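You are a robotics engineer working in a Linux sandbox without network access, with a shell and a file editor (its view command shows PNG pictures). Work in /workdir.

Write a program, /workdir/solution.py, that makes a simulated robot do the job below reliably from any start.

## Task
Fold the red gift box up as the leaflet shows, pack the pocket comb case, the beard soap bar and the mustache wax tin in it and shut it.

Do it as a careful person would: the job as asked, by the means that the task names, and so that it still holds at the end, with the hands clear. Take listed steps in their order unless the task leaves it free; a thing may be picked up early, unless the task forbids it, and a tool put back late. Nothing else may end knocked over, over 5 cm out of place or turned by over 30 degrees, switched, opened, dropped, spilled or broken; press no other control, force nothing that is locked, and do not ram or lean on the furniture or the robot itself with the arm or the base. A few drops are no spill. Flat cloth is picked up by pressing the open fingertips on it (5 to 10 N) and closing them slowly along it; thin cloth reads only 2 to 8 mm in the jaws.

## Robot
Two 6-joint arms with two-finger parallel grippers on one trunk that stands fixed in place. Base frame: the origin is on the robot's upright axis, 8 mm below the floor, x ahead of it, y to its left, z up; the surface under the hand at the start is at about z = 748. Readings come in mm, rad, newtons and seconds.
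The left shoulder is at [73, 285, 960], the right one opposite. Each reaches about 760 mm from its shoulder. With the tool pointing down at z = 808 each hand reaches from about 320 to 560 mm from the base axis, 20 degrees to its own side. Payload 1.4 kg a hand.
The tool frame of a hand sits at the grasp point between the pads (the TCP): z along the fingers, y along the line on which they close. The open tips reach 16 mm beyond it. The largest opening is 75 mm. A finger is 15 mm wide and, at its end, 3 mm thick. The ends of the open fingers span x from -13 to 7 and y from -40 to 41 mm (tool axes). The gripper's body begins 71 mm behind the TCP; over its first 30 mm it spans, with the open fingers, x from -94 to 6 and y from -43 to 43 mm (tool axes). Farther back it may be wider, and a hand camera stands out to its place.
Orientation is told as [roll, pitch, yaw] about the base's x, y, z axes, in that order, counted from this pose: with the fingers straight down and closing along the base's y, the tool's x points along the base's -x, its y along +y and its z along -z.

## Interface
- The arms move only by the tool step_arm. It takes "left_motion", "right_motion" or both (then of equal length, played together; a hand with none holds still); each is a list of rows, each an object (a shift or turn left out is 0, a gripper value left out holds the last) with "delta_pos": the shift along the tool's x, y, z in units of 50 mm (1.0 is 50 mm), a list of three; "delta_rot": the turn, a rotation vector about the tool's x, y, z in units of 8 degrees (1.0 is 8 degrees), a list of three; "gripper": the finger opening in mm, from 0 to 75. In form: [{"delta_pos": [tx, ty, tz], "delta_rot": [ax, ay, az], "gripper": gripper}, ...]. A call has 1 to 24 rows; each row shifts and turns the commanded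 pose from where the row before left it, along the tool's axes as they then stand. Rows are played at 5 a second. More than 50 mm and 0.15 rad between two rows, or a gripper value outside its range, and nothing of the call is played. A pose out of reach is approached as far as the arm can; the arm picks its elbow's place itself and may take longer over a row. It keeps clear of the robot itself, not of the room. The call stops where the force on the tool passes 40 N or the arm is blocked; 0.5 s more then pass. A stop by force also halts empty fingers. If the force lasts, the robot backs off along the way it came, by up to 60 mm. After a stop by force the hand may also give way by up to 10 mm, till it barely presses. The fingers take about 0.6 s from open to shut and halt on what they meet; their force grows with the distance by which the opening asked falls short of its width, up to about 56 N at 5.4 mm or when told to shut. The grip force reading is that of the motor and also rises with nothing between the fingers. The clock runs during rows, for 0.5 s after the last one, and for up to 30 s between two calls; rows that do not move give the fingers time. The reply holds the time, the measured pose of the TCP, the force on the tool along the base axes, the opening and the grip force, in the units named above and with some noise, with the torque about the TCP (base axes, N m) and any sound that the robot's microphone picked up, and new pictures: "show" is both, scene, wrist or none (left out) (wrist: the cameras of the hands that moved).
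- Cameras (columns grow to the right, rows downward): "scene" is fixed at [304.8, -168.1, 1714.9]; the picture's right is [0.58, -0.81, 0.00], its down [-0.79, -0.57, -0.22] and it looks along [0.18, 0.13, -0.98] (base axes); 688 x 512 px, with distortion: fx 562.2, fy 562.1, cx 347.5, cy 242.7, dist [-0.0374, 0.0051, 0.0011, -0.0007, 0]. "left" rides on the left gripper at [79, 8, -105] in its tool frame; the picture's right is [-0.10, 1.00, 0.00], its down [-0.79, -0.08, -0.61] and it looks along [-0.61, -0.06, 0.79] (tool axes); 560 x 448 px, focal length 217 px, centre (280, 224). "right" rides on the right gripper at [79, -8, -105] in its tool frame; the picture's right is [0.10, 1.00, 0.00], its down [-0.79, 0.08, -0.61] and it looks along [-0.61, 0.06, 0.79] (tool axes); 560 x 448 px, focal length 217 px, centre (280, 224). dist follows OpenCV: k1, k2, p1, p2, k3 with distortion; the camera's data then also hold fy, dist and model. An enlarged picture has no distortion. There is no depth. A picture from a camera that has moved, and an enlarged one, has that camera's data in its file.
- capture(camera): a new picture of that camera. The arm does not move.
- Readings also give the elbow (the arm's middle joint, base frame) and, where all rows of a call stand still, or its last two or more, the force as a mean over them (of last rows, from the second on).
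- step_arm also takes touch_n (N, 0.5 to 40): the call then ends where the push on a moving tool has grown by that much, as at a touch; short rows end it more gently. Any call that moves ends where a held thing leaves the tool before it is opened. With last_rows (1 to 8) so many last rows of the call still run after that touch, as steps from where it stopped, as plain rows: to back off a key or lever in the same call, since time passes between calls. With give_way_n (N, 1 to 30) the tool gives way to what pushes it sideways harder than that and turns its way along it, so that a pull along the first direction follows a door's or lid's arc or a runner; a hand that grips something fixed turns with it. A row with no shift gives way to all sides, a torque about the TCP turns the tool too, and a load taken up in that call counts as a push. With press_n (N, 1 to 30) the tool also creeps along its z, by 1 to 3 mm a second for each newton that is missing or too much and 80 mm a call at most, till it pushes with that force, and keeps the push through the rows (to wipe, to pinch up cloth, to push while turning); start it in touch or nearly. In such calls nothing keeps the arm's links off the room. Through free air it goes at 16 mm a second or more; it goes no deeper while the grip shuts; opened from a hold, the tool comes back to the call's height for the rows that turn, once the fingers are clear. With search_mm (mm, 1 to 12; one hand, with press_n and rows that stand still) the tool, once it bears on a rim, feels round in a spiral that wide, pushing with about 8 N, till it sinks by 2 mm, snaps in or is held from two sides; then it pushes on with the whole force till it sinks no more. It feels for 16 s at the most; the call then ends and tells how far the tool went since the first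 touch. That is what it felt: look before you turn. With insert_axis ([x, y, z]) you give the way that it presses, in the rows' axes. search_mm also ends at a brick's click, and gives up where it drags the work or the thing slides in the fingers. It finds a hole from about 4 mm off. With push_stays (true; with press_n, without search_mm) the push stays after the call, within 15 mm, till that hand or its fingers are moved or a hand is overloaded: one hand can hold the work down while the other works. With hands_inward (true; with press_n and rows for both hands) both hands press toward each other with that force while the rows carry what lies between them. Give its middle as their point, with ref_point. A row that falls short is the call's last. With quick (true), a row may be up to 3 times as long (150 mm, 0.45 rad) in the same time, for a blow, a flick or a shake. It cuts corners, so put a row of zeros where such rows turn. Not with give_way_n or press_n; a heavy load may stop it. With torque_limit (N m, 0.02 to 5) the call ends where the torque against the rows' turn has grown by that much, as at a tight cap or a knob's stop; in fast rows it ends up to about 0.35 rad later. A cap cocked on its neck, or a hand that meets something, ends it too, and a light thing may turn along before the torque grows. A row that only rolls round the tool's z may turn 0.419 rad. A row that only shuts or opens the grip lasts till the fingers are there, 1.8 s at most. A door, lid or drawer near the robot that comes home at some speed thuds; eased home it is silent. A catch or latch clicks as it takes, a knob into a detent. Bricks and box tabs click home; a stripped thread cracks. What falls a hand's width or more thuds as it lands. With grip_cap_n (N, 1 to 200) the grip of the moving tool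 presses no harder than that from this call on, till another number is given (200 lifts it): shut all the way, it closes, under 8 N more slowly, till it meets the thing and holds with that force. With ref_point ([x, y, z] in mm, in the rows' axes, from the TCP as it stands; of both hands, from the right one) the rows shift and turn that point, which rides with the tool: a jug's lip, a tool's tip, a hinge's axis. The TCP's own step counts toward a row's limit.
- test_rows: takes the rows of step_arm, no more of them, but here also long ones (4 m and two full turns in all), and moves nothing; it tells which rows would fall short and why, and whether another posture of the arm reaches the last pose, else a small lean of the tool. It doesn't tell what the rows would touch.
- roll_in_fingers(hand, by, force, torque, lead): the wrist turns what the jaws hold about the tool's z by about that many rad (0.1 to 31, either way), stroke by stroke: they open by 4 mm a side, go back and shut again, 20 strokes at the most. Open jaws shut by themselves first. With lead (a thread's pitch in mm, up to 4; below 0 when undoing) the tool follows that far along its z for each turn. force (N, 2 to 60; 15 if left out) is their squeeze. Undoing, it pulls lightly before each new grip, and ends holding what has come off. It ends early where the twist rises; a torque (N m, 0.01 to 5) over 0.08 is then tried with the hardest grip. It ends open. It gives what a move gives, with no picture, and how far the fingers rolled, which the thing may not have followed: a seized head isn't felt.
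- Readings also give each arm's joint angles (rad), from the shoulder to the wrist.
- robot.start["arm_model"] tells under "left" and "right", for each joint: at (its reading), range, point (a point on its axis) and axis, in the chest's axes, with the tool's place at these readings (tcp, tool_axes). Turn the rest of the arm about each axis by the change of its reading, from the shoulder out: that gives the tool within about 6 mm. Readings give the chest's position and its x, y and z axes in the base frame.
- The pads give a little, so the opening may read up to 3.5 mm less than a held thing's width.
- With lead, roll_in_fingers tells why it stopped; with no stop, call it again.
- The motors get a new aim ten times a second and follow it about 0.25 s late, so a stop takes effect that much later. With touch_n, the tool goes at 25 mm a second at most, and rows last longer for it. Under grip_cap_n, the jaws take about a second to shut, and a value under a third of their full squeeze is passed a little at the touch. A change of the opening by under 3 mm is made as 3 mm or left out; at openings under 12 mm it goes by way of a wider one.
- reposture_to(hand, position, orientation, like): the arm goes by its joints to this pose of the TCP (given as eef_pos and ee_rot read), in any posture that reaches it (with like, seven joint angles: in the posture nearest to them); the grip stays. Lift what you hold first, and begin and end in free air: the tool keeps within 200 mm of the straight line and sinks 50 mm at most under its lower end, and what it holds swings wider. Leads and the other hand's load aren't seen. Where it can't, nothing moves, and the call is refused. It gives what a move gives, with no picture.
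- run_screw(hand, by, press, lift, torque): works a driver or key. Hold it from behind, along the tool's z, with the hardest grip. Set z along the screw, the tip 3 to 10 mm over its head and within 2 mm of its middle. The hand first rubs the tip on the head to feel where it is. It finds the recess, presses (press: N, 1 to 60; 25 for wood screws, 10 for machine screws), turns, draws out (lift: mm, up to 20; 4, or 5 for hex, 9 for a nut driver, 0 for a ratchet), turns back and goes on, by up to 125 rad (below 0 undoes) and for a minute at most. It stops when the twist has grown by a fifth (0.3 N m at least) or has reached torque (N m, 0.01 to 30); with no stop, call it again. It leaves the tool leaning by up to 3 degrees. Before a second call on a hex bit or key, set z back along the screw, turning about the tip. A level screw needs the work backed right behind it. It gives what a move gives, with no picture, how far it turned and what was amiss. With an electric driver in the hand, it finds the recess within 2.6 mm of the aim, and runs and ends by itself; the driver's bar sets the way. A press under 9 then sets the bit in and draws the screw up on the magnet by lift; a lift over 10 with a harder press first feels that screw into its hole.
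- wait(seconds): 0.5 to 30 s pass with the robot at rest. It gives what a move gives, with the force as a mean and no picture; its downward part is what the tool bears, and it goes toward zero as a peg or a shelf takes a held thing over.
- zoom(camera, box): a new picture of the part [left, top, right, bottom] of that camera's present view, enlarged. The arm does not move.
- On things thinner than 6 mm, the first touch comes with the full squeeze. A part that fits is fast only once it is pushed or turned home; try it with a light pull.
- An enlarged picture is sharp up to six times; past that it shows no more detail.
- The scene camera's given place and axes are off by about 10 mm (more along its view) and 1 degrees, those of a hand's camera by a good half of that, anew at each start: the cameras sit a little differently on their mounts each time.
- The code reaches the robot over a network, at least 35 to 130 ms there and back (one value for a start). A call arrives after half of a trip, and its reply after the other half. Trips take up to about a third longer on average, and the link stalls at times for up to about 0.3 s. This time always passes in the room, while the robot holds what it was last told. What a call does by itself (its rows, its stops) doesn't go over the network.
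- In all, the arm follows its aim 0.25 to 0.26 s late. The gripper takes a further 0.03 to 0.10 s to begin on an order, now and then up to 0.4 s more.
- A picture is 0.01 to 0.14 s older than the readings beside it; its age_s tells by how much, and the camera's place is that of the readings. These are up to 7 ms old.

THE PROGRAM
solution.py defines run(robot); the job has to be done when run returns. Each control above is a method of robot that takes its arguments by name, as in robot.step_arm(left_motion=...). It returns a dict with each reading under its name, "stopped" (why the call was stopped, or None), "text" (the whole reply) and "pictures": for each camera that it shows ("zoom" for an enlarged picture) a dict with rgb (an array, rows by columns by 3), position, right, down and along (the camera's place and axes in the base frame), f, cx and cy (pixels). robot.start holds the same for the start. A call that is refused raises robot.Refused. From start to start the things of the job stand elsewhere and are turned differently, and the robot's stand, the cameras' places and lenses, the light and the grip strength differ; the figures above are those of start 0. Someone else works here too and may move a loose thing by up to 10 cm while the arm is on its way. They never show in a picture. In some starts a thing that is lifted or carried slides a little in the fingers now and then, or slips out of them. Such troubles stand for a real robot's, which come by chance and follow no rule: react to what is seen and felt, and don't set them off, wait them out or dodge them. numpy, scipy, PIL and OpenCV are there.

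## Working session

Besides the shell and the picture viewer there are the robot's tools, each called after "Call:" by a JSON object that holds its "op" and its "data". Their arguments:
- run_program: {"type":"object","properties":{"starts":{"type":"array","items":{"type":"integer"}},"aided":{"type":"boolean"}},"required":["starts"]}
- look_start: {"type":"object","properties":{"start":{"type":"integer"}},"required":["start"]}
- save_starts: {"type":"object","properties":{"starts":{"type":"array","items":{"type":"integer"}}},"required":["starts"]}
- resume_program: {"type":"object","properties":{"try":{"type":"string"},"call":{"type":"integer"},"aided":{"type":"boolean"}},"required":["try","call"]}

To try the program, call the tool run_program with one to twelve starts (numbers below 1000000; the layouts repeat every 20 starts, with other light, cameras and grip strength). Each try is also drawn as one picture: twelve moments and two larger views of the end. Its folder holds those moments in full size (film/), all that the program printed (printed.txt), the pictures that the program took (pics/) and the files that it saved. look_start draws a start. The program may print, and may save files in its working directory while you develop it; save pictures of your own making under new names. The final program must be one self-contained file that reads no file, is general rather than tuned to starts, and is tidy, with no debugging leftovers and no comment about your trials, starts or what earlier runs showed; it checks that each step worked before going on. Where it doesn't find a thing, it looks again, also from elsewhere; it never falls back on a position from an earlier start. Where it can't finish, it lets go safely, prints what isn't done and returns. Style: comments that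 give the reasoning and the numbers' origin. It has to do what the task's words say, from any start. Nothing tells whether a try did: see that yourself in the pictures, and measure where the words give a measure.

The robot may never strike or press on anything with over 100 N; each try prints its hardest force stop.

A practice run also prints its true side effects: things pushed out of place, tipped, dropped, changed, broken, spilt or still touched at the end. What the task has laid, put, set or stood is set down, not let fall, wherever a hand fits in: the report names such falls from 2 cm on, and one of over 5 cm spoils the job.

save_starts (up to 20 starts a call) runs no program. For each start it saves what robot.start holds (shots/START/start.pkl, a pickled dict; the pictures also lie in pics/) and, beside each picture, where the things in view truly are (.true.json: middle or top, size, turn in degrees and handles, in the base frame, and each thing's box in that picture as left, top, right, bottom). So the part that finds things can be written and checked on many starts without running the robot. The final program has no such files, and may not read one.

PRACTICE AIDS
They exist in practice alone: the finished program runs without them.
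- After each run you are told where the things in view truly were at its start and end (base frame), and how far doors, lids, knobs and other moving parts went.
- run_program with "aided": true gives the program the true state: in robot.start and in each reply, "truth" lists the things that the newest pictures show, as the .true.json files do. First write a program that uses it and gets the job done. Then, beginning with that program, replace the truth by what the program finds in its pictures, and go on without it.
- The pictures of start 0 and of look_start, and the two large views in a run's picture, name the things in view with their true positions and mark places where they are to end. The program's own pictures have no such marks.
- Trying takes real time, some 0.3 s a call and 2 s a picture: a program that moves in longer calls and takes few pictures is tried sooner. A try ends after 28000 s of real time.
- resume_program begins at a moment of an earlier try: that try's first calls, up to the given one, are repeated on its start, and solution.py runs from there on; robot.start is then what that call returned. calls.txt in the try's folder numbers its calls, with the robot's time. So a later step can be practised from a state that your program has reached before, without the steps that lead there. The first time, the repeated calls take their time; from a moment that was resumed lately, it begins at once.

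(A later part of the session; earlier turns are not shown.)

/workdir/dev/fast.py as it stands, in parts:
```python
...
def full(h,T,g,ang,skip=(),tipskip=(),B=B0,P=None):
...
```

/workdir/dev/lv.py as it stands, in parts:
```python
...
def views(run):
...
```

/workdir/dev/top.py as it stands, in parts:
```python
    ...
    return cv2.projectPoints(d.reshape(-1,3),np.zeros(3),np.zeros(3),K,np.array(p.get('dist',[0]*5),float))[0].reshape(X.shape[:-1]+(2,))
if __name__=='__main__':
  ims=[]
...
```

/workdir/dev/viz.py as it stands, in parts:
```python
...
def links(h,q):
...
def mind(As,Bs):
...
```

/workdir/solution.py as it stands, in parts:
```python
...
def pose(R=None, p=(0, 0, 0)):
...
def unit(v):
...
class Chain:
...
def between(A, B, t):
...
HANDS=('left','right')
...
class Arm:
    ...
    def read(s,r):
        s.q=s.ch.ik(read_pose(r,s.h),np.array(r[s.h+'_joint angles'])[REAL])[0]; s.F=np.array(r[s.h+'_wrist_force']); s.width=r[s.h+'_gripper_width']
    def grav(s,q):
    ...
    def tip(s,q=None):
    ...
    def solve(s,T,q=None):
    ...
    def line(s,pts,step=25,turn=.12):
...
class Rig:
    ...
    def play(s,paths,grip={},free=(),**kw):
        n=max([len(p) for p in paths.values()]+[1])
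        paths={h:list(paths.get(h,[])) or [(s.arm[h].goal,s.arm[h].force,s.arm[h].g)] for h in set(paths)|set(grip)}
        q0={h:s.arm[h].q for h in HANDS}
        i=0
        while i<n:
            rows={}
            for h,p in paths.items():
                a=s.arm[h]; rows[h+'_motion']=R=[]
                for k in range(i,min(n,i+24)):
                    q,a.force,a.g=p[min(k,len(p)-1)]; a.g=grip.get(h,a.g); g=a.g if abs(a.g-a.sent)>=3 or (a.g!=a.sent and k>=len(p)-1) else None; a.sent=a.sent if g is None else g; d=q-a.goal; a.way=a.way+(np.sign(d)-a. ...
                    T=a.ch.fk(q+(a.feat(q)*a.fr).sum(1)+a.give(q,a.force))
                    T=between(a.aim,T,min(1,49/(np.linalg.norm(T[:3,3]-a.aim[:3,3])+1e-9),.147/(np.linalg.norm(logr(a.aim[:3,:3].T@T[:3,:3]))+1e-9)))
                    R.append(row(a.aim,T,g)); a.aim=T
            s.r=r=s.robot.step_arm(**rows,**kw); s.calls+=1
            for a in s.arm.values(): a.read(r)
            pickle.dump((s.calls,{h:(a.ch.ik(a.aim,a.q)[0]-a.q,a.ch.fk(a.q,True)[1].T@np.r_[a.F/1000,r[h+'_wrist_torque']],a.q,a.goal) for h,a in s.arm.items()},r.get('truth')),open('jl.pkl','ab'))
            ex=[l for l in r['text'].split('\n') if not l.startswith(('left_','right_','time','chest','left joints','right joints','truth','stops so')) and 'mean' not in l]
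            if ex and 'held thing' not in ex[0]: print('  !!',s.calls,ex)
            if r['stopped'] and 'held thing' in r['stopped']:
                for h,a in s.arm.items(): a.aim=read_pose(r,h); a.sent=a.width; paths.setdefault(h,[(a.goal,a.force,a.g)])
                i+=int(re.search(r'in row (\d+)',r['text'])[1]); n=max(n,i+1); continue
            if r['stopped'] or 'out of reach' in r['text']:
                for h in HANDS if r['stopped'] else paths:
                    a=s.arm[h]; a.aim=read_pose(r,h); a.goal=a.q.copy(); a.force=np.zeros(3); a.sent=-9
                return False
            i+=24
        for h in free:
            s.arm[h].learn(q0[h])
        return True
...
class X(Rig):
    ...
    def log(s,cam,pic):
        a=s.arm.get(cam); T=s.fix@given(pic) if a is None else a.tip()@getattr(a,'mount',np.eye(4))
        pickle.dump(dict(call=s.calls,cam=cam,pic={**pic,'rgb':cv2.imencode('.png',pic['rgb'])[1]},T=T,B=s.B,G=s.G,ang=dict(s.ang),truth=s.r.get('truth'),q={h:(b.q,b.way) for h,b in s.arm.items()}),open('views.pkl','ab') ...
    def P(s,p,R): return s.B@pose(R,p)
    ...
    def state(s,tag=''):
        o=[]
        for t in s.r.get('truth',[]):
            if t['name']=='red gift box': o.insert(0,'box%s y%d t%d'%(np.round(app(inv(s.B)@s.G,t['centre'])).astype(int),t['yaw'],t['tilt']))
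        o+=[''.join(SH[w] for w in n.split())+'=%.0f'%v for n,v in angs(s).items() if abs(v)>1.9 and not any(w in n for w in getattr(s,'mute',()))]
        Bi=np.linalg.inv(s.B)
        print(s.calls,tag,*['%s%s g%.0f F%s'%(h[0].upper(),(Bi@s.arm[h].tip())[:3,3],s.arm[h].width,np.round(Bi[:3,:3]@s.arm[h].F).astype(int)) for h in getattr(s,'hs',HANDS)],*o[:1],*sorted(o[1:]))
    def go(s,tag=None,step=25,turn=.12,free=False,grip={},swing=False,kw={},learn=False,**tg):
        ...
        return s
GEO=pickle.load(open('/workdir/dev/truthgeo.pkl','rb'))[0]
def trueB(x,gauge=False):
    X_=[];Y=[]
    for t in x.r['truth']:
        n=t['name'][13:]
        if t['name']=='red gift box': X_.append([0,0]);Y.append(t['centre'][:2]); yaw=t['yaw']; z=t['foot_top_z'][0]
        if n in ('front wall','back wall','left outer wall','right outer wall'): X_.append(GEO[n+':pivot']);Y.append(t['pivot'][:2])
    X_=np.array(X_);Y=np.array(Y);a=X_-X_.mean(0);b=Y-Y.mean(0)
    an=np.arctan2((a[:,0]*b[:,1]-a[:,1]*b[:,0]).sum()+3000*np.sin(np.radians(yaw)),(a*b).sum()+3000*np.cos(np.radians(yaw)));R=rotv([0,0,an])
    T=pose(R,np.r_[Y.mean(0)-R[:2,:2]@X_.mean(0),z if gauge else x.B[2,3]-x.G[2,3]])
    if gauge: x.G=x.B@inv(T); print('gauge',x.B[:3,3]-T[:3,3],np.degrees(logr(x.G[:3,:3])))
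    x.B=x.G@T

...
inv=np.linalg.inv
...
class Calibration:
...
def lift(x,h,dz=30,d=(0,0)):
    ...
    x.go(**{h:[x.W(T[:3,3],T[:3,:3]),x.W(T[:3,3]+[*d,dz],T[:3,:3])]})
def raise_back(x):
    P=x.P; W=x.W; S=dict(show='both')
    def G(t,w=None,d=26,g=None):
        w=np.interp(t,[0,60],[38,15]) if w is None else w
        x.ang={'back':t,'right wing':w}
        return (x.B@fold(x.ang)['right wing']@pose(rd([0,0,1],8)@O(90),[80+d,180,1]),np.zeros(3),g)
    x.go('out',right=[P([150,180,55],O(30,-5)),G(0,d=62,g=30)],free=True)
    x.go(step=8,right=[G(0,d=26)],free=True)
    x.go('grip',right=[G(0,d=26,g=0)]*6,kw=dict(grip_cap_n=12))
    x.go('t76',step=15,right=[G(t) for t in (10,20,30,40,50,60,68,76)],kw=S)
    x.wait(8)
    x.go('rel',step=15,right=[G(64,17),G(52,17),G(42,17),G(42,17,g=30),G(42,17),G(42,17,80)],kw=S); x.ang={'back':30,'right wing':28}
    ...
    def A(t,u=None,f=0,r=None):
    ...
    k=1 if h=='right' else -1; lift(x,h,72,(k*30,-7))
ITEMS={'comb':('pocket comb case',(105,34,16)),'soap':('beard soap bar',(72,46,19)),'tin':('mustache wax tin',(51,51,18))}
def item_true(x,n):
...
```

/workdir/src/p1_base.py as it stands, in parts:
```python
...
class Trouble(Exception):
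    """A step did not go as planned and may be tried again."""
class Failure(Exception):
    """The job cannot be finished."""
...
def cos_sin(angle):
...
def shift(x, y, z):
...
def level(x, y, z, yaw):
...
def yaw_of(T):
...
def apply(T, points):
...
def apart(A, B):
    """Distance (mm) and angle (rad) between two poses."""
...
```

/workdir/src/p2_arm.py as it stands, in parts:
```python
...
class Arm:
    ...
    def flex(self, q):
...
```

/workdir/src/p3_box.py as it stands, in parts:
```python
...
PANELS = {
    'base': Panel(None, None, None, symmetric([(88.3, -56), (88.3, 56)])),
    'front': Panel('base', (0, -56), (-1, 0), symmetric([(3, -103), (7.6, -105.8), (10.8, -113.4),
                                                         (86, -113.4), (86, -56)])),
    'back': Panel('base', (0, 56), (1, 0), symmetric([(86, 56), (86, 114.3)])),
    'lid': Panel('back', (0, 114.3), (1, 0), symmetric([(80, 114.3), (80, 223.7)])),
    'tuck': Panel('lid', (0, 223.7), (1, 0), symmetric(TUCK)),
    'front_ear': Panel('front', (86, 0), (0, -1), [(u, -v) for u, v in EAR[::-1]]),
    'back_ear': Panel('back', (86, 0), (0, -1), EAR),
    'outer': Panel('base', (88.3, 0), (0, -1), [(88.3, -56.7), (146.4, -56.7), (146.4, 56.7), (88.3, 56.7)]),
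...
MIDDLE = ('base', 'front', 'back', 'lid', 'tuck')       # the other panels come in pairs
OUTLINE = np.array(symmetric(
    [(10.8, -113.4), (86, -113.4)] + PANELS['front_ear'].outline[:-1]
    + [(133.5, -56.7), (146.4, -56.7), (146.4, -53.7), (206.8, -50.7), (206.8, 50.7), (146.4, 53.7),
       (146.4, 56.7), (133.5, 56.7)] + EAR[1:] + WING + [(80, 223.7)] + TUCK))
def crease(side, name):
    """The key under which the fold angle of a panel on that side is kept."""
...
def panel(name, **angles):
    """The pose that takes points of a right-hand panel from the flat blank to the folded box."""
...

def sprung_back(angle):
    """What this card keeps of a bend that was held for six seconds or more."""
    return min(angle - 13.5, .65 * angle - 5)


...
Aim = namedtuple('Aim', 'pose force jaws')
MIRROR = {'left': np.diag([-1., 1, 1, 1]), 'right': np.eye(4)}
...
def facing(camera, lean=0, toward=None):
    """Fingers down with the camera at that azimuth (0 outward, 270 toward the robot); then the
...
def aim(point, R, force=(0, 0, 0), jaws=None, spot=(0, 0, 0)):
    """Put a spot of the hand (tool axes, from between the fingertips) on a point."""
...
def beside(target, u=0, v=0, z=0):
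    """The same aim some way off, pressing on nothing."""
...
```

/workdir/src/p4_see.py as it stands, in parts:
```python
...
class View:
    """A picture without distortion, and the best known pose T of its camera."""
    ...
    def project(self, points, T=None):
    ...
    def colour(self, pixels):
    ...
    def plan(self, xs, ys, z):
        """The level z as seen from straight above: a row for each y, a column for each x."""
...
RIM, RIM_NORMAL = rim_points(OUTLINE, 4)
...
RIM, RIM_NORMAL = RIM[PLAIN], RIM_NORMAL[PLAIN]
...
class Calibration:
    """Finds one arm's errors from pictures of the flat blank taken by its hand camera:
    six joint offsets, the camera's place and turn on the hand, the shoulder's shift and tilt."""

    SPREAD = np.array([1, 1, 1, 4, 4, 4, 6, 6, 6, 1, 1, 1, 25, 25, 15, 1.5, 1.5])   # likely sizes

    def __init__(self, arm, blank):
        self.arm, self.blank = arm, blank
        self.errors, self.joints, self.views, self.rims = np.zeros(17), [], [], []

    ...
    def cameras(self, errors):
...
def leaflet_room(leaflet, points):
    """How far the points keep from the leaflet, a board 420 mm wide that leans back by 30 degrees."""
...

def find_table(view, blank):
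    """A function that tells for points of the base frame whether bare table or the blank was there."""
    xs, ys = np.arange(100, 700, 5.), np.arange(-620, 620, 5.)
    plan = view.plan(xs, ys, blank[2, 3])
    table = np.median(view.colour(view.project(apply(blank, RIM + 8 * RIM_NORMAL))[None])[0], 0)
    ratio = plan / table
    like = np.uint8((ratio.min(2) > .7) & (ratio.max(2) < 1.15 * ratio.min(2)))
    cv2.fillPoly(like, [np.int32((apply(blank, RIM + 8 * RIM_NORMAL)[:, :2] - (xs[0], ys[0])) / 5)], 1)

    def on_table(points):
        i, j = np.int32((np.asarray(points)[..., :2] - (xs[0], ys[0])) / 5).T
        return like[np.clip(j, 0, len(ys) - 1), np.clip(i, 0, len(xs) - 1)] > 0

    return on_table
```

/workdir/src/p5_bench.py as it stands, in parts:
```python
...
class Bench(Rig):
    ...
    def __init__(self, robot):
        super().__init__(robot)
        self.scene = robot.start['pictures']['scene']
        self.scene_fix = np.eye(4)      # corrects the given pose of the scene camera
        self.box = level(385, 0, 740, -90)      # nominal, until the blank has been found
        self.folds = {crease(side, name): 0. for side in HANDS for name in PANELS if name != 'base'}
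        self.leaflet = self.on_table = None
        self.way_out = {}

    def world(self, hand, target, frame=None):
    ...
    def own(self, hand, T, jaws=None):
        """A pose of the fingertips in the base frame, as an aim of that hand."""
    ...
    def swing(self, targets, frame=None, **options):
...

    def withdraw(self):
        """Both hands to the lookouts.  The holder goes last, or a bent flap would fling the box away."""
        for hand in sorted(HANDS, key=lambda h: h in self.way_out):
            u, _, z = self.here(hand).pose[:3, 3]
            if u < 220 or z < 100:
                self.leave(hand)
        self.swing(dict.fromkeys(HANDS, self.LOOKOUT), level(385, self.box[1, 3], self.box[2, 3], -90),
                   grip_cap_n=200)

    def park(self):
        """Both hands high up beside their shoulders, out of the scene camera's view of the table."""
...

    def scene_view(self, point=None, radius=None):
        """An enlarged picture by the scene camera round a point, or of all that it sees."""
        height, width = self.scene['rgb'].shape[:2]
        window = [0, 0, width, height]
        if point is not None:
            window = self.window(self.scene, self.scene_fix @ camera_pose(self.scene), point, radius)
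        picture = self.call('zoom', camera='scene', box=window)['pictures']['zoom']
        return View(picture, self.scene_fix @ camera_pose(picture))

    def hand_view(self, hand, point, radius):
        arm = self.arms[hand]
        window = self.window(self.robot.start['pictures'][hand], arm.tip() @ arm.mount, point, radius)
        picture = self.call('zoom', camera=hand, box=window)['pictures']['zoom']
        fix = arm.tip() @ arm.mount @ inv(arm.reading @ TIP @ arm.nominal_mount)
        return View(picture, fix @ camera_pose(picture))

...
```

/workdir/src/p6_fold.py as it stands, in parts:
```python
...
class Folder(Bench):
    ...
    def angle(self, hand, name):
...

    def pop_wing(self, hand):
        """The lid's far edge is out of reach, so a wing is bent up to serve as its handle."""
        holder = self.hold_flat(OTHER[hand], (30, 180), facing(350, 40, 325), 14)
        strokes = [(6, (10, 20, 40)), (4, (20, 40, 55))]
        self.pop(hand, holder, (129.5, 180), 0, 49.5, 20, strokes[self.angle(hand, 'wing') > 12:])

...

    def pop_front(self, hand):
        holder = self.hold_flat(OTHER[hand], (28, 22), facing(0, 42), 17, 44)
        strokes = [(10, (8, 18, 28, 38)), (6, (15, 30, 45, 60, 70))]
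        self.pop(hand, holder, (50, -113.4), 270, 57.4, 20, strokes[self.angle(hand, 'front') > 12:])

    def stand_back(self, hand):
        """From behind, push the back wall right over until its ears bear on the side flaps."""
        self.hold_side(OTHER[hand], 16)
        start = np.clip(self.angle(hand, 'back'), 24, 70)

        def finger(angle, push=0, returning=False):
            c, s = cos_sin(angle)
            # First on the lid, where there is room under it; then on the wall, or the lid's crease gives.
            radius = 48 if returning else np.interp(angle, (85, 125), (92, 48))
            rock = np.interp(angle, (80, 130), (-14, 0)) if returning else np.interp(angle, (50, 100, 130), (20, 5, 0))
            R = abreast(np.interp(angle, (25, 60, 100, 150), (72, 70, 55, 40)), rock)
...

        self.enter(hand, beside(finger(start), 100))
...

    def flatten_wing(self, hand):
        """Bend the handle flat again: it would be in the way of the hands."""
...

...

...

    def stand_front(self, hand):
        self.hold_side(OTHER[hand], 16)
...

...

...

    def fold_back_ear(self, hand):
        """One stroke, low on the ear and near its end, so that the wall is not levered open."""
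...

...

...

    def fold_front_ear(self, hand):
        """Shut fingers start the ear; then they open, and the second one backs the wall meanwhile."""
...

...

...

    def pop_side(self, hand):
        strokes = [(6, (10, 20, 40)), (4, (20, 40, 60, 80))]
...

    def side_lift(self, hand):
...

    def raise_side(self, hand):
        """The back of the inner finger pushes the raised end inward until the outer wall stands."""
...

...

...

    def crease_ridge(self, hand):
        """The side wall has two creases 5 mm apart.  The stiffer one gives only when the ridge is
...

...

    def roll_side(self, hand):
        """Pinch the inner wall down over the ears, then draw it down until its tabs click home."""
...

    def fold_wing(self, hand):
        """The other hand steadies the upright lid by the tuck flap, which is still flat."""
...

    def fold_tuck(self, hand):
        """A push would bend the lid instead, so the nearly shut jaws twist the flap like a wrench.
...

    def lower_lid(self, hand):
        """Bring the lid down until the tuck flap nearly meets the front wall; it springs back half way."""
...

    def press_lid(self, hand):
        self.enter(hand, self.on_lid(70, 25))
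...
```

```bash
cd /workdir/src; cat > p7_pack.py <<'E'
# ---------------------------------------------------------------------------- carrying

# The corners of an open hand, from its fingertips: fingers, body, camera and wrist.
HAND_CORNERS = np.array([(x, side * y, z) for side in (-1, 1) for x, y, z in (
    (7, 40, 0), (-90, 64, -73), (7, 64, -73), (-93, 43, -108), (102, 21, -115), (102, 21, -143), (-84, 40, -200))])


class Packer(Folder):
    """Sliding the blank about, and picking up and setting down the three things."""

    def corners(self):
        """The corners of all panels as they are folded now, in the box frame."""
        return np.vstack([corners for _, corners in box_shape(self.folds)])

    def drag(self, goal):
        """One stroke of sliding and turning the blank toward the goal under two fingertips."""
        pivot = np.array([0, 49., 0])       # the middle of the smallest circle round the blank
        turn = np.clip(yaw_of(inv(self.box) @ goal), -40, 40)
        start = apply(self.box, pivot)
        travel = apply(goal, pivot) - start
        travel *= min(1, 140 / (norm(travel) + 1e-6))
        course, corners = [], self.corners()
        for part in np.linspace(0, 1, 7):
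            T = level(*(start + part * travel), yaw_of(self.box) + part * turn) @ shift(*-pivot)
            while part and leaflet_room(self.leaflet, apply(T, corners)) < 6:
                T = shift(-2, 0, 0) @ T
            course.append(T)
        limit = 300 if self.folds['back'] < 8 and max(self.angle(h, 'wing') for h in HANDS) < 8 else 0
        spots = np.array([(u, v, 4) for u in range(-190, 191, 10) for v in range(-100, limit, 10)
                          if cv2.pointPolygonTest(np.float32(OUTLINE), (u, v), True) > 16
                          and (v > -30 or self.folds['front'] < 8)])
        tracks = np.stack([apply(T, spots) for T in course], 1)
        middle, plans = start + travel / 2, {}
        for hand, side in zip(HANDS, (1, -1)):
            handy = (np.clip(middle[0], 340, 400), middle[1] + 160 * side, middle[2])
            track = tracks[(norm(tracks - handy, axis=2) ** 2).sum(1).argmin()]
            R = self.world(hand, aim((0, 0, 0), facing(340, 20, 350)), level(0, 0, 0, -90)).pose[:3, :3]
            plans[hand] = [self.own(hand, pose(R, point), 0) for point in track]
        self.swing({hand: beside(plans[hand][0], z=45) for hand in HANDS})
        self.go('left', beside(plans['left'][0], z=6), other=[beside(plans['right'][0], z=6)], step=12, exact=True)
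        self.go('left', *self.rubbing(plans['left'], 8, .5), other=self.rubbing(plans['right'], 8, .5), step=40)

    @staticmethod
    def rubbing(track, force, friction):
        """Press down, follow the track in short rows leaning against the table's friction, and lift."""
        down = np.array([0., 0, -force])
        aims = [track[0]._replace(force=down)] * 2
        for a, b in zip(track, track[1:]):
            pull = friction * force * unit((b.pose - a.pose)[:3, 3])
            aims += [Aim(between(a.pose, b.pose, part), down + pull, 0) for part in (1 / 3, 2 / 3, 1)]
        return aims + [aims[-1]] * 2 + [track[-1]._replace(force=down), beside(track[-1], z=20), beside(track[-1], z=45)]

    def comfort(self, hand, T):
        """Degrees left to the nearest joint limit at T and above it; below 0 where the hand cannot go."""
        arm, margins = self.arms[hand], []
        for place in T, shift(0, 0, 70) @ T:
            corners = apply(place, HAND_CORNERS)
            near_trunk = (corners[:, 0] < 182) & (corners[:, 2] < 885)
            if near_trunk.any() or leaflet_room(self.leaflet, corners) < 15:
                return -1
            try:
                q = arm.solve(place)
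            except Trouble:
                return -1
            margins.append(np.abs(q[:, None] - arm.chain.limits).min())
        return np.degrees(min(margins))

    def plan_grip(self, name, place):
        """The fingertips' pose in the thing's frame, or None.  The jaws close across its width, and the
        hand leans toward its camera by an angle that will also suit inside the box."""
        thing, options = THINGS[name], []
        for turn in range(0, 360, 30 if thing.round else 180):
            for rank, lean in enumerate(thing.leans):
                grip = pose(facing(turn, lean), (0, 0, 4 + 6 * cos_sin(lean)[1]))
                margin = self.comfort(thing.hand, place @ grip)
                if margin > 5:
                    options.append((min(margin, 20) - 4 * rank, grip))
        return max(options, key=lambda option: option[0])[1] if options else None

    def shut(self, hand, force):
        """Close the jaws gently, for as long as they still move."""
        arm = self.arms[hand]
        for _ in range(6):
            width = arm.width
            self.play({hand: [arm.goal._replace(jaws=0)] * 4}, grip_cap_n=force)
            if width - arm.width < 1:
                return

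    def pick(self, name):
        """Grip a thing.  Gives its pose and the pose of the fingertips in its frame."""
        thing = THINGS[name]
        hand, place = thing.hand, self.find(name)
        for _ in range(4):
            grip = self.plan_grip(name, place)
            if grip is None:
                self.fetch(name, place)
                raise Trouble(f'the {name} had to be drawn within reach')
            over = self.own(hand, place @ grip, min(75, thing.size[1] + 26))
            self.swing({hand: beside(over, z=70)}, grip_cap_n=200)
            self.go(hand, beside(over, z=32), exact=True)
            before, place = place, self.recheck(name, place)
            if apart(before, place)[0] < 12 and apart(before, place)[1] < .2:
                break
            self.go(hand, beside(over, z=70))       # it has been moved meanwhile
        else:
            raise Trouble(f'the {name} does not stay put')
        at = self.own(hand, place @ grip)
        self.go(hand, beside(at, z=22), beside(at, z=8), step=8, exact=True)
        self.go(hand, at, step=2)
        self.shut(hand, 12)
        if abs(self.arms[hand].width - thing.size[1]) > 5:
            raise Trouble(f'the {name} is not in the jaws')
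        self.carrying = True
        return place, grip

    def let_go(self, name, target, spare):
        """Lower the held thing the last bit, and open the jaws once it rests."""
        hand = THINGS[name].hand
        self.go(hand, *[target._replace(force=np.array([0., 0, -2]))] * 2, step=2)
        self.carrying = False
        self.go(hand, *[target._replace(jaws=self.arms[hand].width + spare)] * 4, grip_cap_n=200)
        self.go(hand, beside(target, z=28), step=10)

    def fetch(self, name, place):
        """Slide a thing that cannot be gripped where it lies toward an easier place, under a fingertip."""
        hand, top = THINGS[name].hand, apply(place, (0, 0, THINGS[name].size[2] + 1))
        side = 1 if hand == 'left' else -1
        end = top + 90 * unit((400, side * 380, top[2]) - top)
        postures = [facing(camera, lean, toward) for camera in range(0, 360, 30)
                    for lean, toward in ((0, 0), (20, 180), (35, 180), (20, 90 * side))]
        R = max(postures, key=lambda R: min(self.comfort(hand, pose(R, top)), self.comfort(hand, pose(R, end)), 20))
        track = [self.own(hand, pose(R, point), 0) for point in np.linspace(top, end, 5)]
        self.swing({hand: beside(track[0], z=60)})
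        self.go(hand, beside(track[0], z=6), step=12, exact=True)
        self.go(hand, *self.rubbing(track, 4, .4))

    def in_the_way(self, name, place):
        """Whether a thing lies on the blank, or where the blank and the hands will sweep the table."""
        y = np.abs(apply(place, thing_outline(name))[:, 1]).min()
        return y < max(300, 250 + np.sign(place[1, 3]) * apply(self.box, (0, 49, 0))[1])

    def put_aside(self, name):
        """Set a thing down on bare table at its hand's side, carrying it no higher than it must go."""
        hand, side = THINGS[name].hand, 1 if THINGS[name].hand == 'left' else -1
        others = np.vstack([apply(self.places[n], thing_outline(n)) for n in THINGS if n != name])
        place, grip = self.pick(name)
        options = [level(x, side * y, self.box[2, 3], yaw_of(place) + turn) for x in range(330, 480, 20)
                   for y in range(350, 500, 20) for turn in range(-90, 91, 30)]
        options.sort(key=lambda T: norm(T[:2, 3] - (400, side * 400)) + .5 * apart(T, place)[0] + 30 * apart(T, place)[1])
        for goal in options:
            outline = apply(goal, thing_outline(name))
            if (not self.in_the_way(name, shift(0, -15 * side, 0) @ goal)
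                    and norm(outline[:, None] - others, axis=2).min() > 40
                    and self.on_table(apply(goal, 1.4 * thing_outline(name))).mean() > .9
                    and self.comfort(hand, goal @ grip) > 8):
                break
        else:
            self.let_go(name, self.own(hand, place @ grip), 15)
            raise Trouble(f'there is no room for the {name}')
        target = self.own(hand, goal @ grip)
        self.go(hand, beside(self.here(hand), z=36), beside(target, z=36), step=15)
        self.go(hand, beside(target, z=10), step=10, exact=True)
        self.let_go(name, target, 15)
        self.go(hand, beside(target, z=70))

    def pack(self, name):
        """Set a thing down in the box, tilted toward the robot so that the hand clears the open lid."""
        thing = THINGS[name]
        hand, (_, grip) = thing.hand, self.pick(name)
        grip = pose(rz(-yaw_of(grip))) @ grip       # the thing is the same either way round
        target = Aim(thing.berth @ grip, np.zeros(3), None)
        self.go(hand, beside(self.here(hand), z=60), step=15)
        self.swing({hand: beside(target, 190, -40, 78)})
        self.go(hand, beside(target, 0, -30, 78), beside(target, 0, -4, 70), exact=True)
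        self.held_view(name)
        self.go(hand, beside(target, z=12), step=10, exact=True)
        self.let_go(name, target, 8)
        if name == 'comb case':
            # The hand does not fit beside the front wall, so the comb is shoved there from the middle.
            def finger(v, z):
                return aim((7, v, z), rx(np.interp(v, (0, 35), (12, 22))) @ facing(0, 15), jaws=0)

            self.go(hand, *[finger(20, 32)] * 4, finger(35, 30), finger(35, 10), step=8, exact=True)
            self.go(hand, finger(2, 10), finger(7, 10), finger(8, 40), step=5)
        self.go(hand, self.here(hand)._replace(jaws=0), beside(target, 0, -4, 70), beside(target, 0, -30, 78))


E
cat > p8_job.py <<'E'
# ---------------------------------------------------------------------------- the job

class Job(Packer):
    """The order of the steps, each with its check."""

    def __init__(self, robot):
        super().__init__(robot)
        self.places = {}            # where each thing was last seen
        self.lead = 'right'         # the hand that works behind the box
        self.latched = dict.fromkeys(HANDS, False)

    def back_off(self):
        """After a stop: let go, and draw the hands back along their fingers."""
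        self.carrying = False
        for hand in sorted(HANDS, key=lambda h: h in self.way_out):
            here = self.here(hand)
            if hand not in self.way_out and here.pose[2, 3] < 215 and (here.pose[0, 3] < 220 or here.pose[2, 3] < 100):
                loose = here._replace(jaws=min(75, self.arms[hand].width + 10))
                self.go(hand, *[loose] * 3, beside(loose, *(-50 * here.pose[:3, 2] + (0, 0, 15))), step=10, grip_cap_n=200)

    def until(self, what, done, action, creases=(), tries=3):
        """Do the action, draw back and look, until the check passes."""
        for _ in range(tries):
            if done():
                return
            try:
                action()
            except Trouble as trouble:
                print(f'{what}: {trouble}')
                self.back_off()
            self.withdraw()
            self.inspect(creases)
        if not done():
            raise Failure(f'could not {what}')

    def bend(self, hand, action, name, least, also=(), tries=3):
        """Repeat a fold until the panel keeps at least that angle."""
        key = crease(hand, name)
        self.until(f'fold the {key}', lambda: self.folds[key] >= least, lambda: action(hand),
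                   [key] + [crease(hand, other) for other in also], tries)

    def slide(self, x):
        goal = level(x, 0, self.box[2, 3], -90)
        self.until('slide the box into place', lambda: np.less(apart(self.box, goal), (10, .05)).all(),
                   lambda: self.drag(goal), tries=14)

    def farthest(self, wanted, reach):
        """The base x for the box, up to the wanted one, at which those points clear the leaflet."""
        while leaflet_room(self.leaflet, apply(level(wanted, 0, self.box[2, 3], -90) @ MIRROR[self.lead], reach)) < 12:
            wanted -= 2
        return wanted

    def clear_table(self):
        for name in THINGS:
            self.find(name)
        for name in sorted(THINGS, key=lambda n: -abs(self.places[n][1, 3])):
            self.until(f'move the {name} aside', lambda: not self.in_the_way(name, self.find(name)),
                       lambda: self.put_aside(name), tries=5)
        self.withdraw()

    def lift_back_wall(self):
        self.slide(self.farthest(335, RIM))
        self.bend(self.lead, self.pop_wing, 'wing', 22, tries=5)
        self.bend(self.lead, self.raise_back, 'back', 22, ['wing'])

    def lift_front_wall(self):
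        self.slide(self.farthest(385, self.corners()))
        self.bend(self.lead, self.pop_front, 'front', 22, tries=5)

    def stand_long_walls(self):
        self.bend(self.lead, self.stand_back, 'back', 85, ['lid', 'wing', 'front'])
        self.until('flatten the wing', lambda: self.angle(self.lead, 'wing') < 14, lambda: self.flatten_wing(self.lead),
                   [crease(self.lead, 'wing')])
        self.bend(self.lead, self.stand_front, 'front', 85)

    def fold_ears(self):
        for hand in self.lead, OTHER[self.lead]:
            self.bend(hand, self.fold_back_ear, 'back_ear', 85)
            self.bend(hand, self.fold_front_ear, 'front_ear', 85)

    def fold_side(self, hand):
        creases = [crease(hand, name) for name in ('outer', 'top', 'inner')]

        def roll():
            clicks = self.clicks
            try:
                self.roll_side(hand)
            finally:
                self.latched[hand] = self.clicks > clicks

        self.until(f'lift the {hand} side', lambda: self.side_lift(hand) > 22, lambda: self.pop_side(hand), creases[2:], 5)
        self.bend(hand, self.raise_side, 'outer', 35, ['inner'])
        self.until(f'crease the {hand} side', lambda: self.side_lift(hand) - self.angle(hand, 'outer') > 60,
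                   lambda: self.crease_ridge(hand), creases)
        self.until(f'latch the {hand} side', lambda: self.latched[hand], roll, creases)

    def fold_left_side(self):
        self.fold_side('left')

    def fold_right_side(self):
        self.fold_side('right')

    def pack_things(self):
        for name in THINGS:
            self.until(f'pack the {name}', lambda: self.is_packed(name), lambda: self.pack(name), tries=5)

    def fold_flaps(self):
        for hand in HANDS:
            self.bend(hand, self.fold_wing, 'wing', 85)
        self.bend(self.lead, self.fold_tuck, 'tuck', 68)

    def shut_lid(self):
        self.bend(self.lead, self.lower_lid, 'lid', 38, ['tuck'])
        self.bend(self.lead, self.tuck_in, 'lid', 66, ['tuck'])
        self.bend(self.lead, self.press_lid, 'lid', 87)

    STEPS = ('calibrate', 'clear_table', 'lift_back_wall', 'lift_front_wall', 'stand_long_walls', 'fold_ears',
             'fold_left_side', 'fold_right_side', 'pack_things', 'fold_flaps', 'shut_lid')


def run(robot):
    job = Job(robot)
    for number, step in enumerate(job.STEPS):
        try:
            getattr(job, step)()
        except (Trouble, Failure) as reason:
            print(f'Stopped: {reason}.  Not done:', ', '.join(job.STEPS[number:]).replace('_', ' '))
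            return
    print('The box is folded, packed and shut.')
E
python3 - <<'E'
s=open('p3_box.py').read()
s=s.replace('''def sprung_back(angle):''','''def box_shape(folds):
    """Each panel's crease key and its corners in the box frame."""
    shape = []
    for side in HANDS:
        angles = {name: folds.get(crease(side, name), 0) for name in PANELS}
        for name in PANELS:
            if side == 'right' or name not in MIDDLE:
                corners = [(u, v, 1) for u, v in PANELS[name].outline]
                shape.append((crease(side, name), apply(MIRROR[side] @ panel(name, **angles), corners)))
    return shape


def sprung_back(angle):''')
s+='''# ---------------------------------------------------------------------------- the things
# berth: the pose in which a thing first touches the base, in its hand's half of the box frame.
# The comb case ends along the front wall, the soap and the tin side by side behind it; that
# leaves room for the lid's flaps.  leans: how the hand may lean when it grips, the best first.

Thing = namedtuple('Thing', 'hand size round leans berth')
THINGS = {
    'comb case': Thing('right', (105, 34, 16), False, (10, 0, 20, 30, 40),
                       aim((8, -12, 2), rx(10), spot=(0, -17, 0)).pose),
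    'soap bar': Thing('right', (72, 46, 19), False, (10, 0, 20, 30),
                      aim((28, 2, 2), rx(19), spot=(0, -23, 0)).pose),
    'wax tin': Thing('left', (51, 51, 18), True, (37,),
                     aim((15, 17, 2), ry(-13) @ rz(270), spot=(0, -25, 0)).pose),
}


def thing_outline(name):
    """Points round the foot of a thing, in its own frame."""
    thing = THINGS[name]
    ring = np.array([(*cos_sin(angle), 0) for angle in np.arange(0, 360, 22.5)])
    if not thing.round:
        ring /= np.abs(ring).max(1, keepdims=True)
    return ring * thing.size / 2


'''
open('p3_box.py','w').write(s)
E
cat > dev.py <<'E'

# ======================= development layer (never part of the final file) =======================
import pickle,builtins,sys,time,traceback
np.set_printoptions(suppress=True,precision=1,linewidth=200)
def print(*a):
    for f in ('o.txt','trace.txt'): builtins.print(*a,file=open(f,'a'))
def trace(*a): builtins.print(*a,file=open('trace.txt','a'))
GEO=pickle.load(open('/workdir/dev/truthgeo.pkl','rb'))[0]
FULL={'comb case':'pocket comb case','soap bar':'beard soap bar','wax tin':'mustache wax tin'}
def short(k): return ''.join({'left':'L','right':'R','front':'f','back':'b','lid':'l','tuck':'tk','front_ear':'fe','back_ear':'be','outer':'o','top':'t','inner':'i','wing':'w'}[w] for w in k.split())
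def tkey(n): return n.replace('lid wing','wing').replace('wall top','top').replace(' wall','').replace(' ear','_ear').replace(' flap','')
def tfolds(s):
    T={tkey(n[13:]):t for n,t in s.truth.items() if 'now' in t}; A={n:t['now'] for n,t in T.items()}
    def tilt(n):
        a=s.box[:3,:3].T@T[n]['axis']*(1 if 'left' in n else -1); return np.degrees(np.arctan2(a[2],a[1]))
    for n in T:
        if 'back_ear' in n: A.setdefault('back',tilt(n))
        if 'front_ear' in n: A.setdefault('front',-tilt(n))
    for n in T:
        if 'wing' in n: A.setdefault('lid',(tilt(n)+90)%360-90-A.get('back',91 if s.folds['back']>60 else s.folds['back']))
    return A
def tbox(s):
    X=[];Y=[];yaw=None
    for n,t in s.truth.items():
        if n=='red gift box': X.append([0,0]);Y.append(t['centre'][:2]); yaw=t['yaw']; s.__dict__.setdefault('tz',t['foot_top_z'][0])
        if n[13:] in ('front wall','back wall','left outer wall','right outer wall'): X.append(GEO[n[13:]+':pivot']);Y.append(t['pivot'][:2])
    if yaw is None: return None
    X=np.array(X);Y=np.array(Y);a=X-X.mean(0);b=Y-Y.mean(0); c,n=cos_sin(yaw)
    R=rz(np.degrees(np.arctan2((a[:,0]*b[:,1]-a[:,1]*b[:,0]).sum()+3000*n,(a*b).sum()+3000*c)))
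    return s.G@pose(R,np.r_[Y.mean(0)-R[:2,:2]@X.mean(0),s.tz])
def titem(s,n):
    t=s.truth.get(FULL[n]); return None if t is None else s.G@level(*t['centre'][:2],t['foot_top_z'][0],t['yaw'])
def rel(A,B): D=inv(A)@B; return np.r_[D[:2,3],yaw_of(D)]
class Dev(Job):
    G=np.eye(4); calls=0; truth={}; shown={}; nview=0; tag=''; CHEAT=()
    def call(s,control,**a):
        r=Job.call(s,control,**a); s.calls+=1; s.reply={k:v for k,v in r.items() if k!='pictures'}
        new={t['name']:t for t in r.get('truth',[])}; s.truth={**s.truth,**new} if control=='zoom' else new
        for l in r['text'].split('\n'):
            if l.startswith(('stopped','heard')) or 'out of reach' in l: (trace if 'held thing' in l and not s.carrying else print)('  !!',s.calls,where(),l[:170].replace('; the commanded pose is now the measured one',''))
        return r
    def state(s,hands):
        B=tbox(s); A=tfolds(s); ch={k:v for k,v in A.items() if abs(v-s.shown.get(k,0))>1.5}; s.shown={**s.shown,**ch}
        trace(s.calls,where(),*['%s%s g%.0f F%s'%(h[0].upper(),s.own(h,s.arms[h].tip()).pose[:3,3],s.arms[h].width,np.int32(np.round((inv(s.box@MIRROR[h]))[:3,:3]@s.reply.get(h+'_wrist_force',(0,0,0))))) for h in hands],
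            '' if B is None or np.abs(rel(s.box,B)).max()<1.5 else 'box%s'%rel(s.box,B),*['%s=%.0f'%(short(k),v) for k,v in sorted(ch.items())],
            *['%s%s t%s'%(n[:4],np.int32(np.round(apply(inv(s.arms[THINGS[n].hand].tip())@s.G,s.truth[FULL[n]]['centre']))),s.truth[FULL[n]].get('tilt')) for n in THINGS if s.carrying and FULL[n] in s.truth and norm(titem(s,n)[:3,3]-s.arms[THINGS[n].hand].tip()[:3,3])<40])
    def go(s,hand,*a,**k): Job.go(s,hand,*a,**k); s.state([hand]+[OTHER[hand]]*bool(k.get('other')))
    def wait(s,t): Job.wait(s,t); s.state([])
    def log(s,cam,v):
        pic=s.lastpic; pickle.dump(dict(call=s.calls,cam=cam,by=where(),pic={**pic,'rgb':cv2.imencode('.jpg',pic['rgb'],[1,96,cv2.IMWRITE_JPEG_SAMPLING_FACTOR,cv2.IMWRITE_JPEG_SAMPLING_FACTOR_444])[1]},T=v.T,box=s.box,G=s.G,truth=s.truth,tips={h:a.tip() for h,a in s.arms.items()},widths={h:a.width for h,a in s.arms.items()}),open('views.pkl','ab')); return v
    def scene_view(s,*a): return s.log('scene',Job.scene_view(s,*a))
    def hand_view(s,h,*a): return s.log(h,Job.hand_view(s,h,*a))
    def calibrate(s):
        Job.calibrate(s); B=tbox(s)
        if B is not None: s.G=s.box@inv(B)
        print('cal',s.calls,'box',s.box[:3,3],'%.0f'%yaw_of(s.box),'gauge',None if B is None else (s.box-B)[:3,3],'leaflet',None if s.leaflet is None else rel(np.eye(4),s.leaflet))
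    def inspect(s,creases=(),*a,**k):
        B0,F0=s.box,dict(s.folds); t0=time.process_time(); Job.inspect(s,creases,*a,**k); B=tbox(s); A=tfolds(s); o=''
        if B is not None:
            if 'box' in s.CHEAT: s.box=B; A=tfolds(s)
            else: o='err%s'%rel(B,s.box) if np.abs(rel(B,s.box)).max()>1.2 else ''
        if 'folds' in s.CHEAT: s.folds.update(A)
        pickle.dump(dict(call=s.calls,creases=creases,box0=B0,folds0=F0,box=s.box,folds=dict(s.folds),tbox=B,tfolds=A,tag=s.tag,latched=dict(s.latched)),open('insp.pkl','ab'))
        print(s.calls,s.tag,'mv%s'%rel(B0,s.box) if np.abs(rel(B0,s.box)).max()>2.5 else '',o,*['%s=%.0f%s'%(short(k),v,'(%.0f)'%A[k] if abs(A.get(k,v)-v)>4 else '') for k,v in sorted(s.folds.items()) if abs(v-F0[k])>2.5 or k in creases or abs(A.get(k,v)-v)>8 and k[-3:] not in('top','ner')])
    def save(s,name):
        d={k:v for k,v in s.__dict__.items() if k not in('robot','views','lastpic')}; d['arms']={h:{**a.__dict__,'goal':tuple(a.goal),'chain':a.chain.__dict__} for h,a in s.arms.items()}; d['way_out']={}
        pickle.dump(d,open(name+'.pkl','wb')); print('--',name,s.calls)
def where():
    f=sys._getframe(1)
    while f and (f.f_code.co_name in ('call','play','go','wait','state','swing','settle','log','scene_view','hand_view','<listcomp>','<lambda>','enter','leave')): f=f.f_back
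    return '%s:%d'%(f.f_code.co_name,f.f_lineno-f.f_code.co_firstlineno) if f else '?'
_vi=View.__init__
def _v(s,p,T): Dev.lastpic=p; _vi(s,p,T)
View.__init__=_v
def _tagged(n):
    f=getattr(Job,n)
    def g(s,*a,**k): s.tag=n+''.join(' '+x[:4] for x in a if isinstance(x,str)); return f(s,*a,**k)
    setattr(Dev,n,g)
for _n in 'drag put_aside pack pop_wing raise_back pop_front stand_back flatten_wing stand_front fold_back_ear fold_front_ear pop_side raise_side crease_ridge roll_side fold_wing fold_tuck lower_lid tuck_in press_lid'.split(): _tagged(_n)
def load(robot,f):
    s=Dev.__new__(Dev); s.__dict__=pickle.load(open(f,'rb')); s.robot=robot
    for h,d in list(s.arms.items()):
        a=Arm.__new__(Arm); a.__dict__=d; c=Chain.__new__(Chain); c.__dict__=d['chain']; a.chain=c; a.goal=Waypoint(*a.goal); s.arms[h]=a
    return s
RESUME=UNTIL=None
def run(robot):
    steps=Job.STEPS; t0=time.time()
    if RESUME: s=load(robot,'/workdir/runs/%s/%s.pkl'%RESUME); steps=steps[steps.index(RESUME[1])+1:]
    else: s=Dev(robot)
    try:
        for step in steps:
            getattr(s,step)(); s.save(step)
            if step==UNTIL: break
        else: print('DONE')
    except (Trouble,Failure) as e: print('FAILED',s.calls,repr(e),[f'{f.name}:{f.lineno}' for f in traceback.extract_tb(e.__traceback__)][1:])
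    except Exception: print('CRASH',traceback.format_exc())
    print('real %.0f s'%(time.time()-t0))
E
cat > cheat.py <<'E'
def _find(s,n):
    s.park(); s.scene_view(); T=titem(s,n)
    if T is None: raise Failure('not seen '+n)
    s.scene_view(T[:3,3],110); s.places[n]=T; return T
def _re(s,n,p):
    s.hand_view(THINGS[n].hand,p[:3,3],130); T=titem(s,n)
    if T is None: raise Trouble('gone')
    if apart(p,T)[0]>3: print('  moved',n,rel(p,T))
    return T
def _packed(s,n):
    s.withdraw(); s.scene_view(s.box[:3,3],110); T=titem(s,n)
    if T is not None and abs(rel(s.box,T)[0])<90: print('  ',n,rel(s.box,T),s.truth[FULL[n]].get('tilt')); return True
Dev.find=_find; Dev.recheck=_re; Dev.is_packed=_packed; Dev.held_view=lambda s,n:s.hand_view(THINGS[n].hand,s.arms[THINGS[n].hand].tip()[:3,3],90)
Dev.CHEAT=('box','folds')
E
python3 - <<'E'
s=open('p4_see.py').read()
i=s.index('def find_table')
s=s[:i]+'''def find_table(view, blank):
    """A map, in 5 mm cells from (100, -620), of where there is bare table or the blank."""
    xs, ys = np.arange(100, 700, 5.), np.arange(-620, 620, 5.)
    around = apply(blank, RIM + 8 * RIM_NORMAL)
    ratio = view.plan(xs, ys, blank[2, 3]) / np.median(view.colour(view.project(around)[None])[0], 0)
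    table = np.uint8((ratio.min(2) > .7) & (ratio.max(2) < 1.15 * ratio.min(2)))
    return cv2.fillPoly(table, [np.int32((around[:, :2] - (100, -620)) / 5)], 1)


def on_table(table, points):
    i, j = np.int32((np.asarray(points)[:, :2] - (100, -620)) / 5).T
    return table[np.clip(j, 0, table.shape[0] - 1), np.clip(i, 0, table.shape[1] - 1)].mean() > .9


'''
open('p4_see.py','w').write(s)
s=open('p5_bench.py').read().replace('self.on_table','self.table').replace("self.scene = robot.start['pictures']['scene']","self.cameras = robot.start['pictures']\n        self.scene = self.cameras['scene']").replace("self.robot.start['pictures'][hand]","self.cameras[hand]"); open('p5_bench.py','w').write(s)
s=open('p7_pack.py').read().replace('self.on_table(apply(goal, 1.4 * thing_outline(name))).mean() > .9','on_table(self.table, apply(goal, 1.4 * thing_outline(name)))'); open('p7_pack.py','w').write(s)
E
cat > mk.sh <<'E'
# sh mk.sh [python lines appended]  -> dev build;  FINAL=1 sh mk.sh -> final build
cd /workdir/src; cat p[0-9]*.py > ../solution.py
[ -n "$FINAL" ] || { cat dev.py cheat.py >> ../solution.py; echo "$*" >> ../solution.py; }
python3 -m py_compile ../solution.py
E
cat > dry.py <<'E'
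# offline check of each fold: reach, trunk, arm gap, card hits in transit, room needed ahead
import sys,os; sys.path.insert(0,'/workdir/dev'); import viz,fast,glob,numpy as np
exec(''.join(open(f).read() for f in sorted(glob.glob('/workdir/src/p[0-9]*.py'))))
def where():
    f=sys._getframe(2); o=[]
    while f.f_code.co_name not in('one','<module>'):
        if f.f_code.co_name not in('go','<lambda>'): o.append('%s:%d'%(f.f_code.co_name,f.f_lineno-f.f_code.co_firstlineno))
        f=f.f_back
    return '<'.join(o[:3])
class R: start=viz.ST
class D(Job):
    def parts(s,h):
        a=s.arms[h]; return viz.hand(a.tip(),a.goal.jaws,h)+viz.links(h,a.q+a.flex(a.q))
    def play(s,paths,**o):
        w=where(); n=max(map(len,paths.values())); ang={k.replace('_',' '):v for k,v in s.folds.items()}; transit=any(t in w for t in('enter','swing','withdraw','hold_'))
        def rec(k,v,*i):
            if v<s.m.get(k,(999,))[0]: s.m[k]=(round(v),w,*i)
        for k in range(n):
            for h,p in paths.items():
                a=s.arms[h]
                if p: a.goal=p[min(k,len(p)-1)]; a.q=a.goal.q; a.width=a.goal.jaws if not s.grab else s.grab
                m=np.degrees(np.abs(a.q[:,None]-a.chain.limits).min(1)); rec('joint',m.min(),m.argmin()+1)
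            if k%3==2 or k==n-1:
                pp={h:s.parts(h) for h in HANDS}; rec('gap',*viz.mind(pp['left'],pp['right']))
                for h in paths:
                    a=s.arms[h]; P=np.vstack(pp[h][:-2]); rec('body',np.hypot(np.maximum(P[:,0]-130,0),np.maximum(P[:,2]-830,0)).min()-42,h[0])
                    rec('low',min(Q[:,2].min() for Q in pp[h][2:4]+pp[h][6:])-740); Q=apply(inv(s.box),P); Q=Q[Q[:,2]<265]; i=(Q[:,1]-.55*Q[:,2]).argmax(); rec('ahead',-(Q[i,1]-.55*Q[i,2]),np.int32(Q[i]))
                    L=Q[Q[:,2]<30]
                    if len(L): rec('wide',-np.abs(L[:,0]).max())
                    if transit and a.goal.force[2]>-1 and n>1 and (k>2 or 'leave' not in w): rec('card',*fast.full(h,inv(s.box)@a.tip(),int(a.goal.jaws),ang,B=s.box,P=pp[h])[2],h[0],k,n)
    def settle(s,h): pass
    def wait(s,t): pass
    def find(s,n): return level(400,-400 if THINGS[n].hand=='right' else 400,740,-60)
    def recheck(s,n,p): s.grab=THINGS[n].size[1]; return p
    def held_view(s,*a): pass
    def check_grip(s,n,g): return g
def seq(L):
    O=OTHER[L]; S=[('pop_wing',L,dict(wing=29)),('raise_back',L,dict(back=30)),('pop_front',L,dict(front=32)),('stand_back',L,dict(back=93,back_ear=-20)),('flatten_wing',L,dict(wing=0)),('stand_front',L,dict(front=93,front_ear=-20))]
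    for h in L,O: S+=[('fold_back_ear',h,dict(back_ear=93)),('fold_front_ear',h,dict(front_ear=93))]
    for h in HANDS: S+=[('pop_side',h,dict(top=8,inner=24,back=89,front=89)),('raise_side',h,dict(outer=46,inner=33)),('crease_ridge',h,dict(top=50,inner=30)),('roll_side',h,dict(outer=90,top=90,inner=90))]
    return S+[('pack',n,{}) for n in THINGS]+[('fold_wing',h,dict(wing=92)) for h in HANDS]+[('fold_tuck',L,dict(tuck=77)),('lower_lid',L,dict(lid=50)),('tuck_in',L,dict(lid=74,tuck=101)),('press_lid',L,dict(lid=90,tuck=90))]
def one(i,x,y=0,L='right',yaw=-90):
    s=D(R); s.box=level(x,y,740,yaw); S=seq(L); s.m={}; s.grab=0
    for n,h,d in S[:i]: s.folds.update({crease(h,k):v for k,v in d.items()})
    s.swing(dict.fromkeys(HANDS,s.LOOKOUT),level(385,y,740,-90)); s.m={}; n,h,d=S[i]
    try: getattr(s,n)(h); s.folds.update({crease(h,k):v for k,v in d.items()}); s.withdraw(); e=''
    except Trouble as t: e=str(t)+str([f'{f.name}:{f.line[:50]}' for f in __import__('traceback').extract_tb(t.__traceback__)[1:3]])
    lim=dict(joint=5,gap=22,body=10,low=12,card=6)
    return f'{i} {n} {h[0]} x{x} ahead{-s.m.get("ahead",[0])[0]}{s.m.get("ahead",[0])[-1]} wide{-s.m.get("wide",[0])[0]} body{s.m.get("body",[0])[0]} '+' '.join(f'{k}{v}' for k,v in s.m.items() if v[0]<lim.get(k,-999)).replace('np.int64','')+' '+e
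if __name__=='__main__':
    import multiprocessing as mp
    J=eval(sys.argv[1]) if len(sys.argv)>1 else [(i,330 if i<2 else 385) for i in range(len(seq('right')))]
    with mp.Pool(2) as p: print(*p.starmap(one,J,1),sep='\n')
E
sh mk.sh; time python3 dry.py
```

```text
0 pop_wing r x330 ahead190[ 78 195   9] wide145 body122  
1 raise_back r x330 ahead-31[-70 -31  -1] wide218 body68  the right hand cannot reach [ 510. -225.  845.]['raise_back:', 'enter:']
2 pop_front r x385 ahead48[-33  46  -1] wide181 body52 gap(11, 'pop:26<pop_front:3', 7, 6) 
3 stand_back r x385 ahead180[221 226  83] wide330 body128 joint(4, 'stand_back:20', (4)) the right hand cannot reach [ 452. -195.  806.]['withdraw:', 'leave:']
4 flatten_wing r x385 ahead39[-183   37   -1] wide330 body122  
5 stand_front r x385 ahead39[-183   37   -1] wide330 body22  
6 fold_back_ear r x385 ahead163[244 178  28] wide330 body69  
7 fold_front_ear r x385 ahead39[-183   37   -1] wide330 body47  
8 fold_back_ear l x385 ahead143[-259  158   28] wide330 body69  
9 fold_front_ear l x385 ahead39[183  37  -1] wide330 body64  
10 pop_side l x385 ahead-3[41 -2  0] wide222 body41 card(4, 'hold_flat:5<hold_base:1<pop_side:2', '12:tuck', 'r', 6, 7) 
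11 raise_side l x385 ahead0[-285    7   13] wide295 body46  
12 crease_ridge l x385 ahead42[-171   69   50] wide330 body81  
13 roll_side l x385 ahead39[183  37  -1] wide330 body44 card(-5, 'hold_wall:5<roll_side:31', '1:left inner', 'l', 12, 13) 
14 pop_side r x385 ahead-3[-41  -2   0] wide222 body41  
15 raise_side r x385 ahead0[285   7  13] wide295 body46  
16 crease_ridge r x385 ahead42[171  69  50] wide0 body48 card(5, 'hold_wall:5<hold_any_side:2<crease_ridge:3', '0:left inner', 'l', 2, 3) 
17 roll_side r x385 ahead18[-191   47   54] wide128 body44 card(-5, 'hold_wall:5<roll_side:31', '5:right inner', 'r', 12, 13) 
18 pack c x385 ahead53[436 103  92] wide422 body96  
19 pack s x385 ahead58[433 109  92] wide425 body96  
20 pack w x385 ahead46[-415   52   11] wide444 body42  
21 fold_wing l x385 ahead27[-272   97  128] wide0 body122  
22 fold_wing r x385 ahead27[272  97 128] wide0 body122  
23 fold_tuck r x385 ahead-2[-191   27   54] wide0 body28 card(5, 'hold_wall:5<fold_tuck:3', '0:left inner', 'l', 2, 3) 
24 lower_lid r x385 ahead-10[-192   19   53] wide0 body30 card(5, 'hold_wall:5<lower_lid:3', '0:left inner', 'l', 2, 3) the right hand cannot reach [ 460. -225.  947.]['lower_lid:', 'enter:']
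25 tuck_in r x385 ahead87[ 38 187 182] wide14 body75  
26 press_lid r x385 ahead-62[  1 -28  60] wide0 body122  
real	0m11.327s
user	0m21.601s
sys	0m0.122s
```

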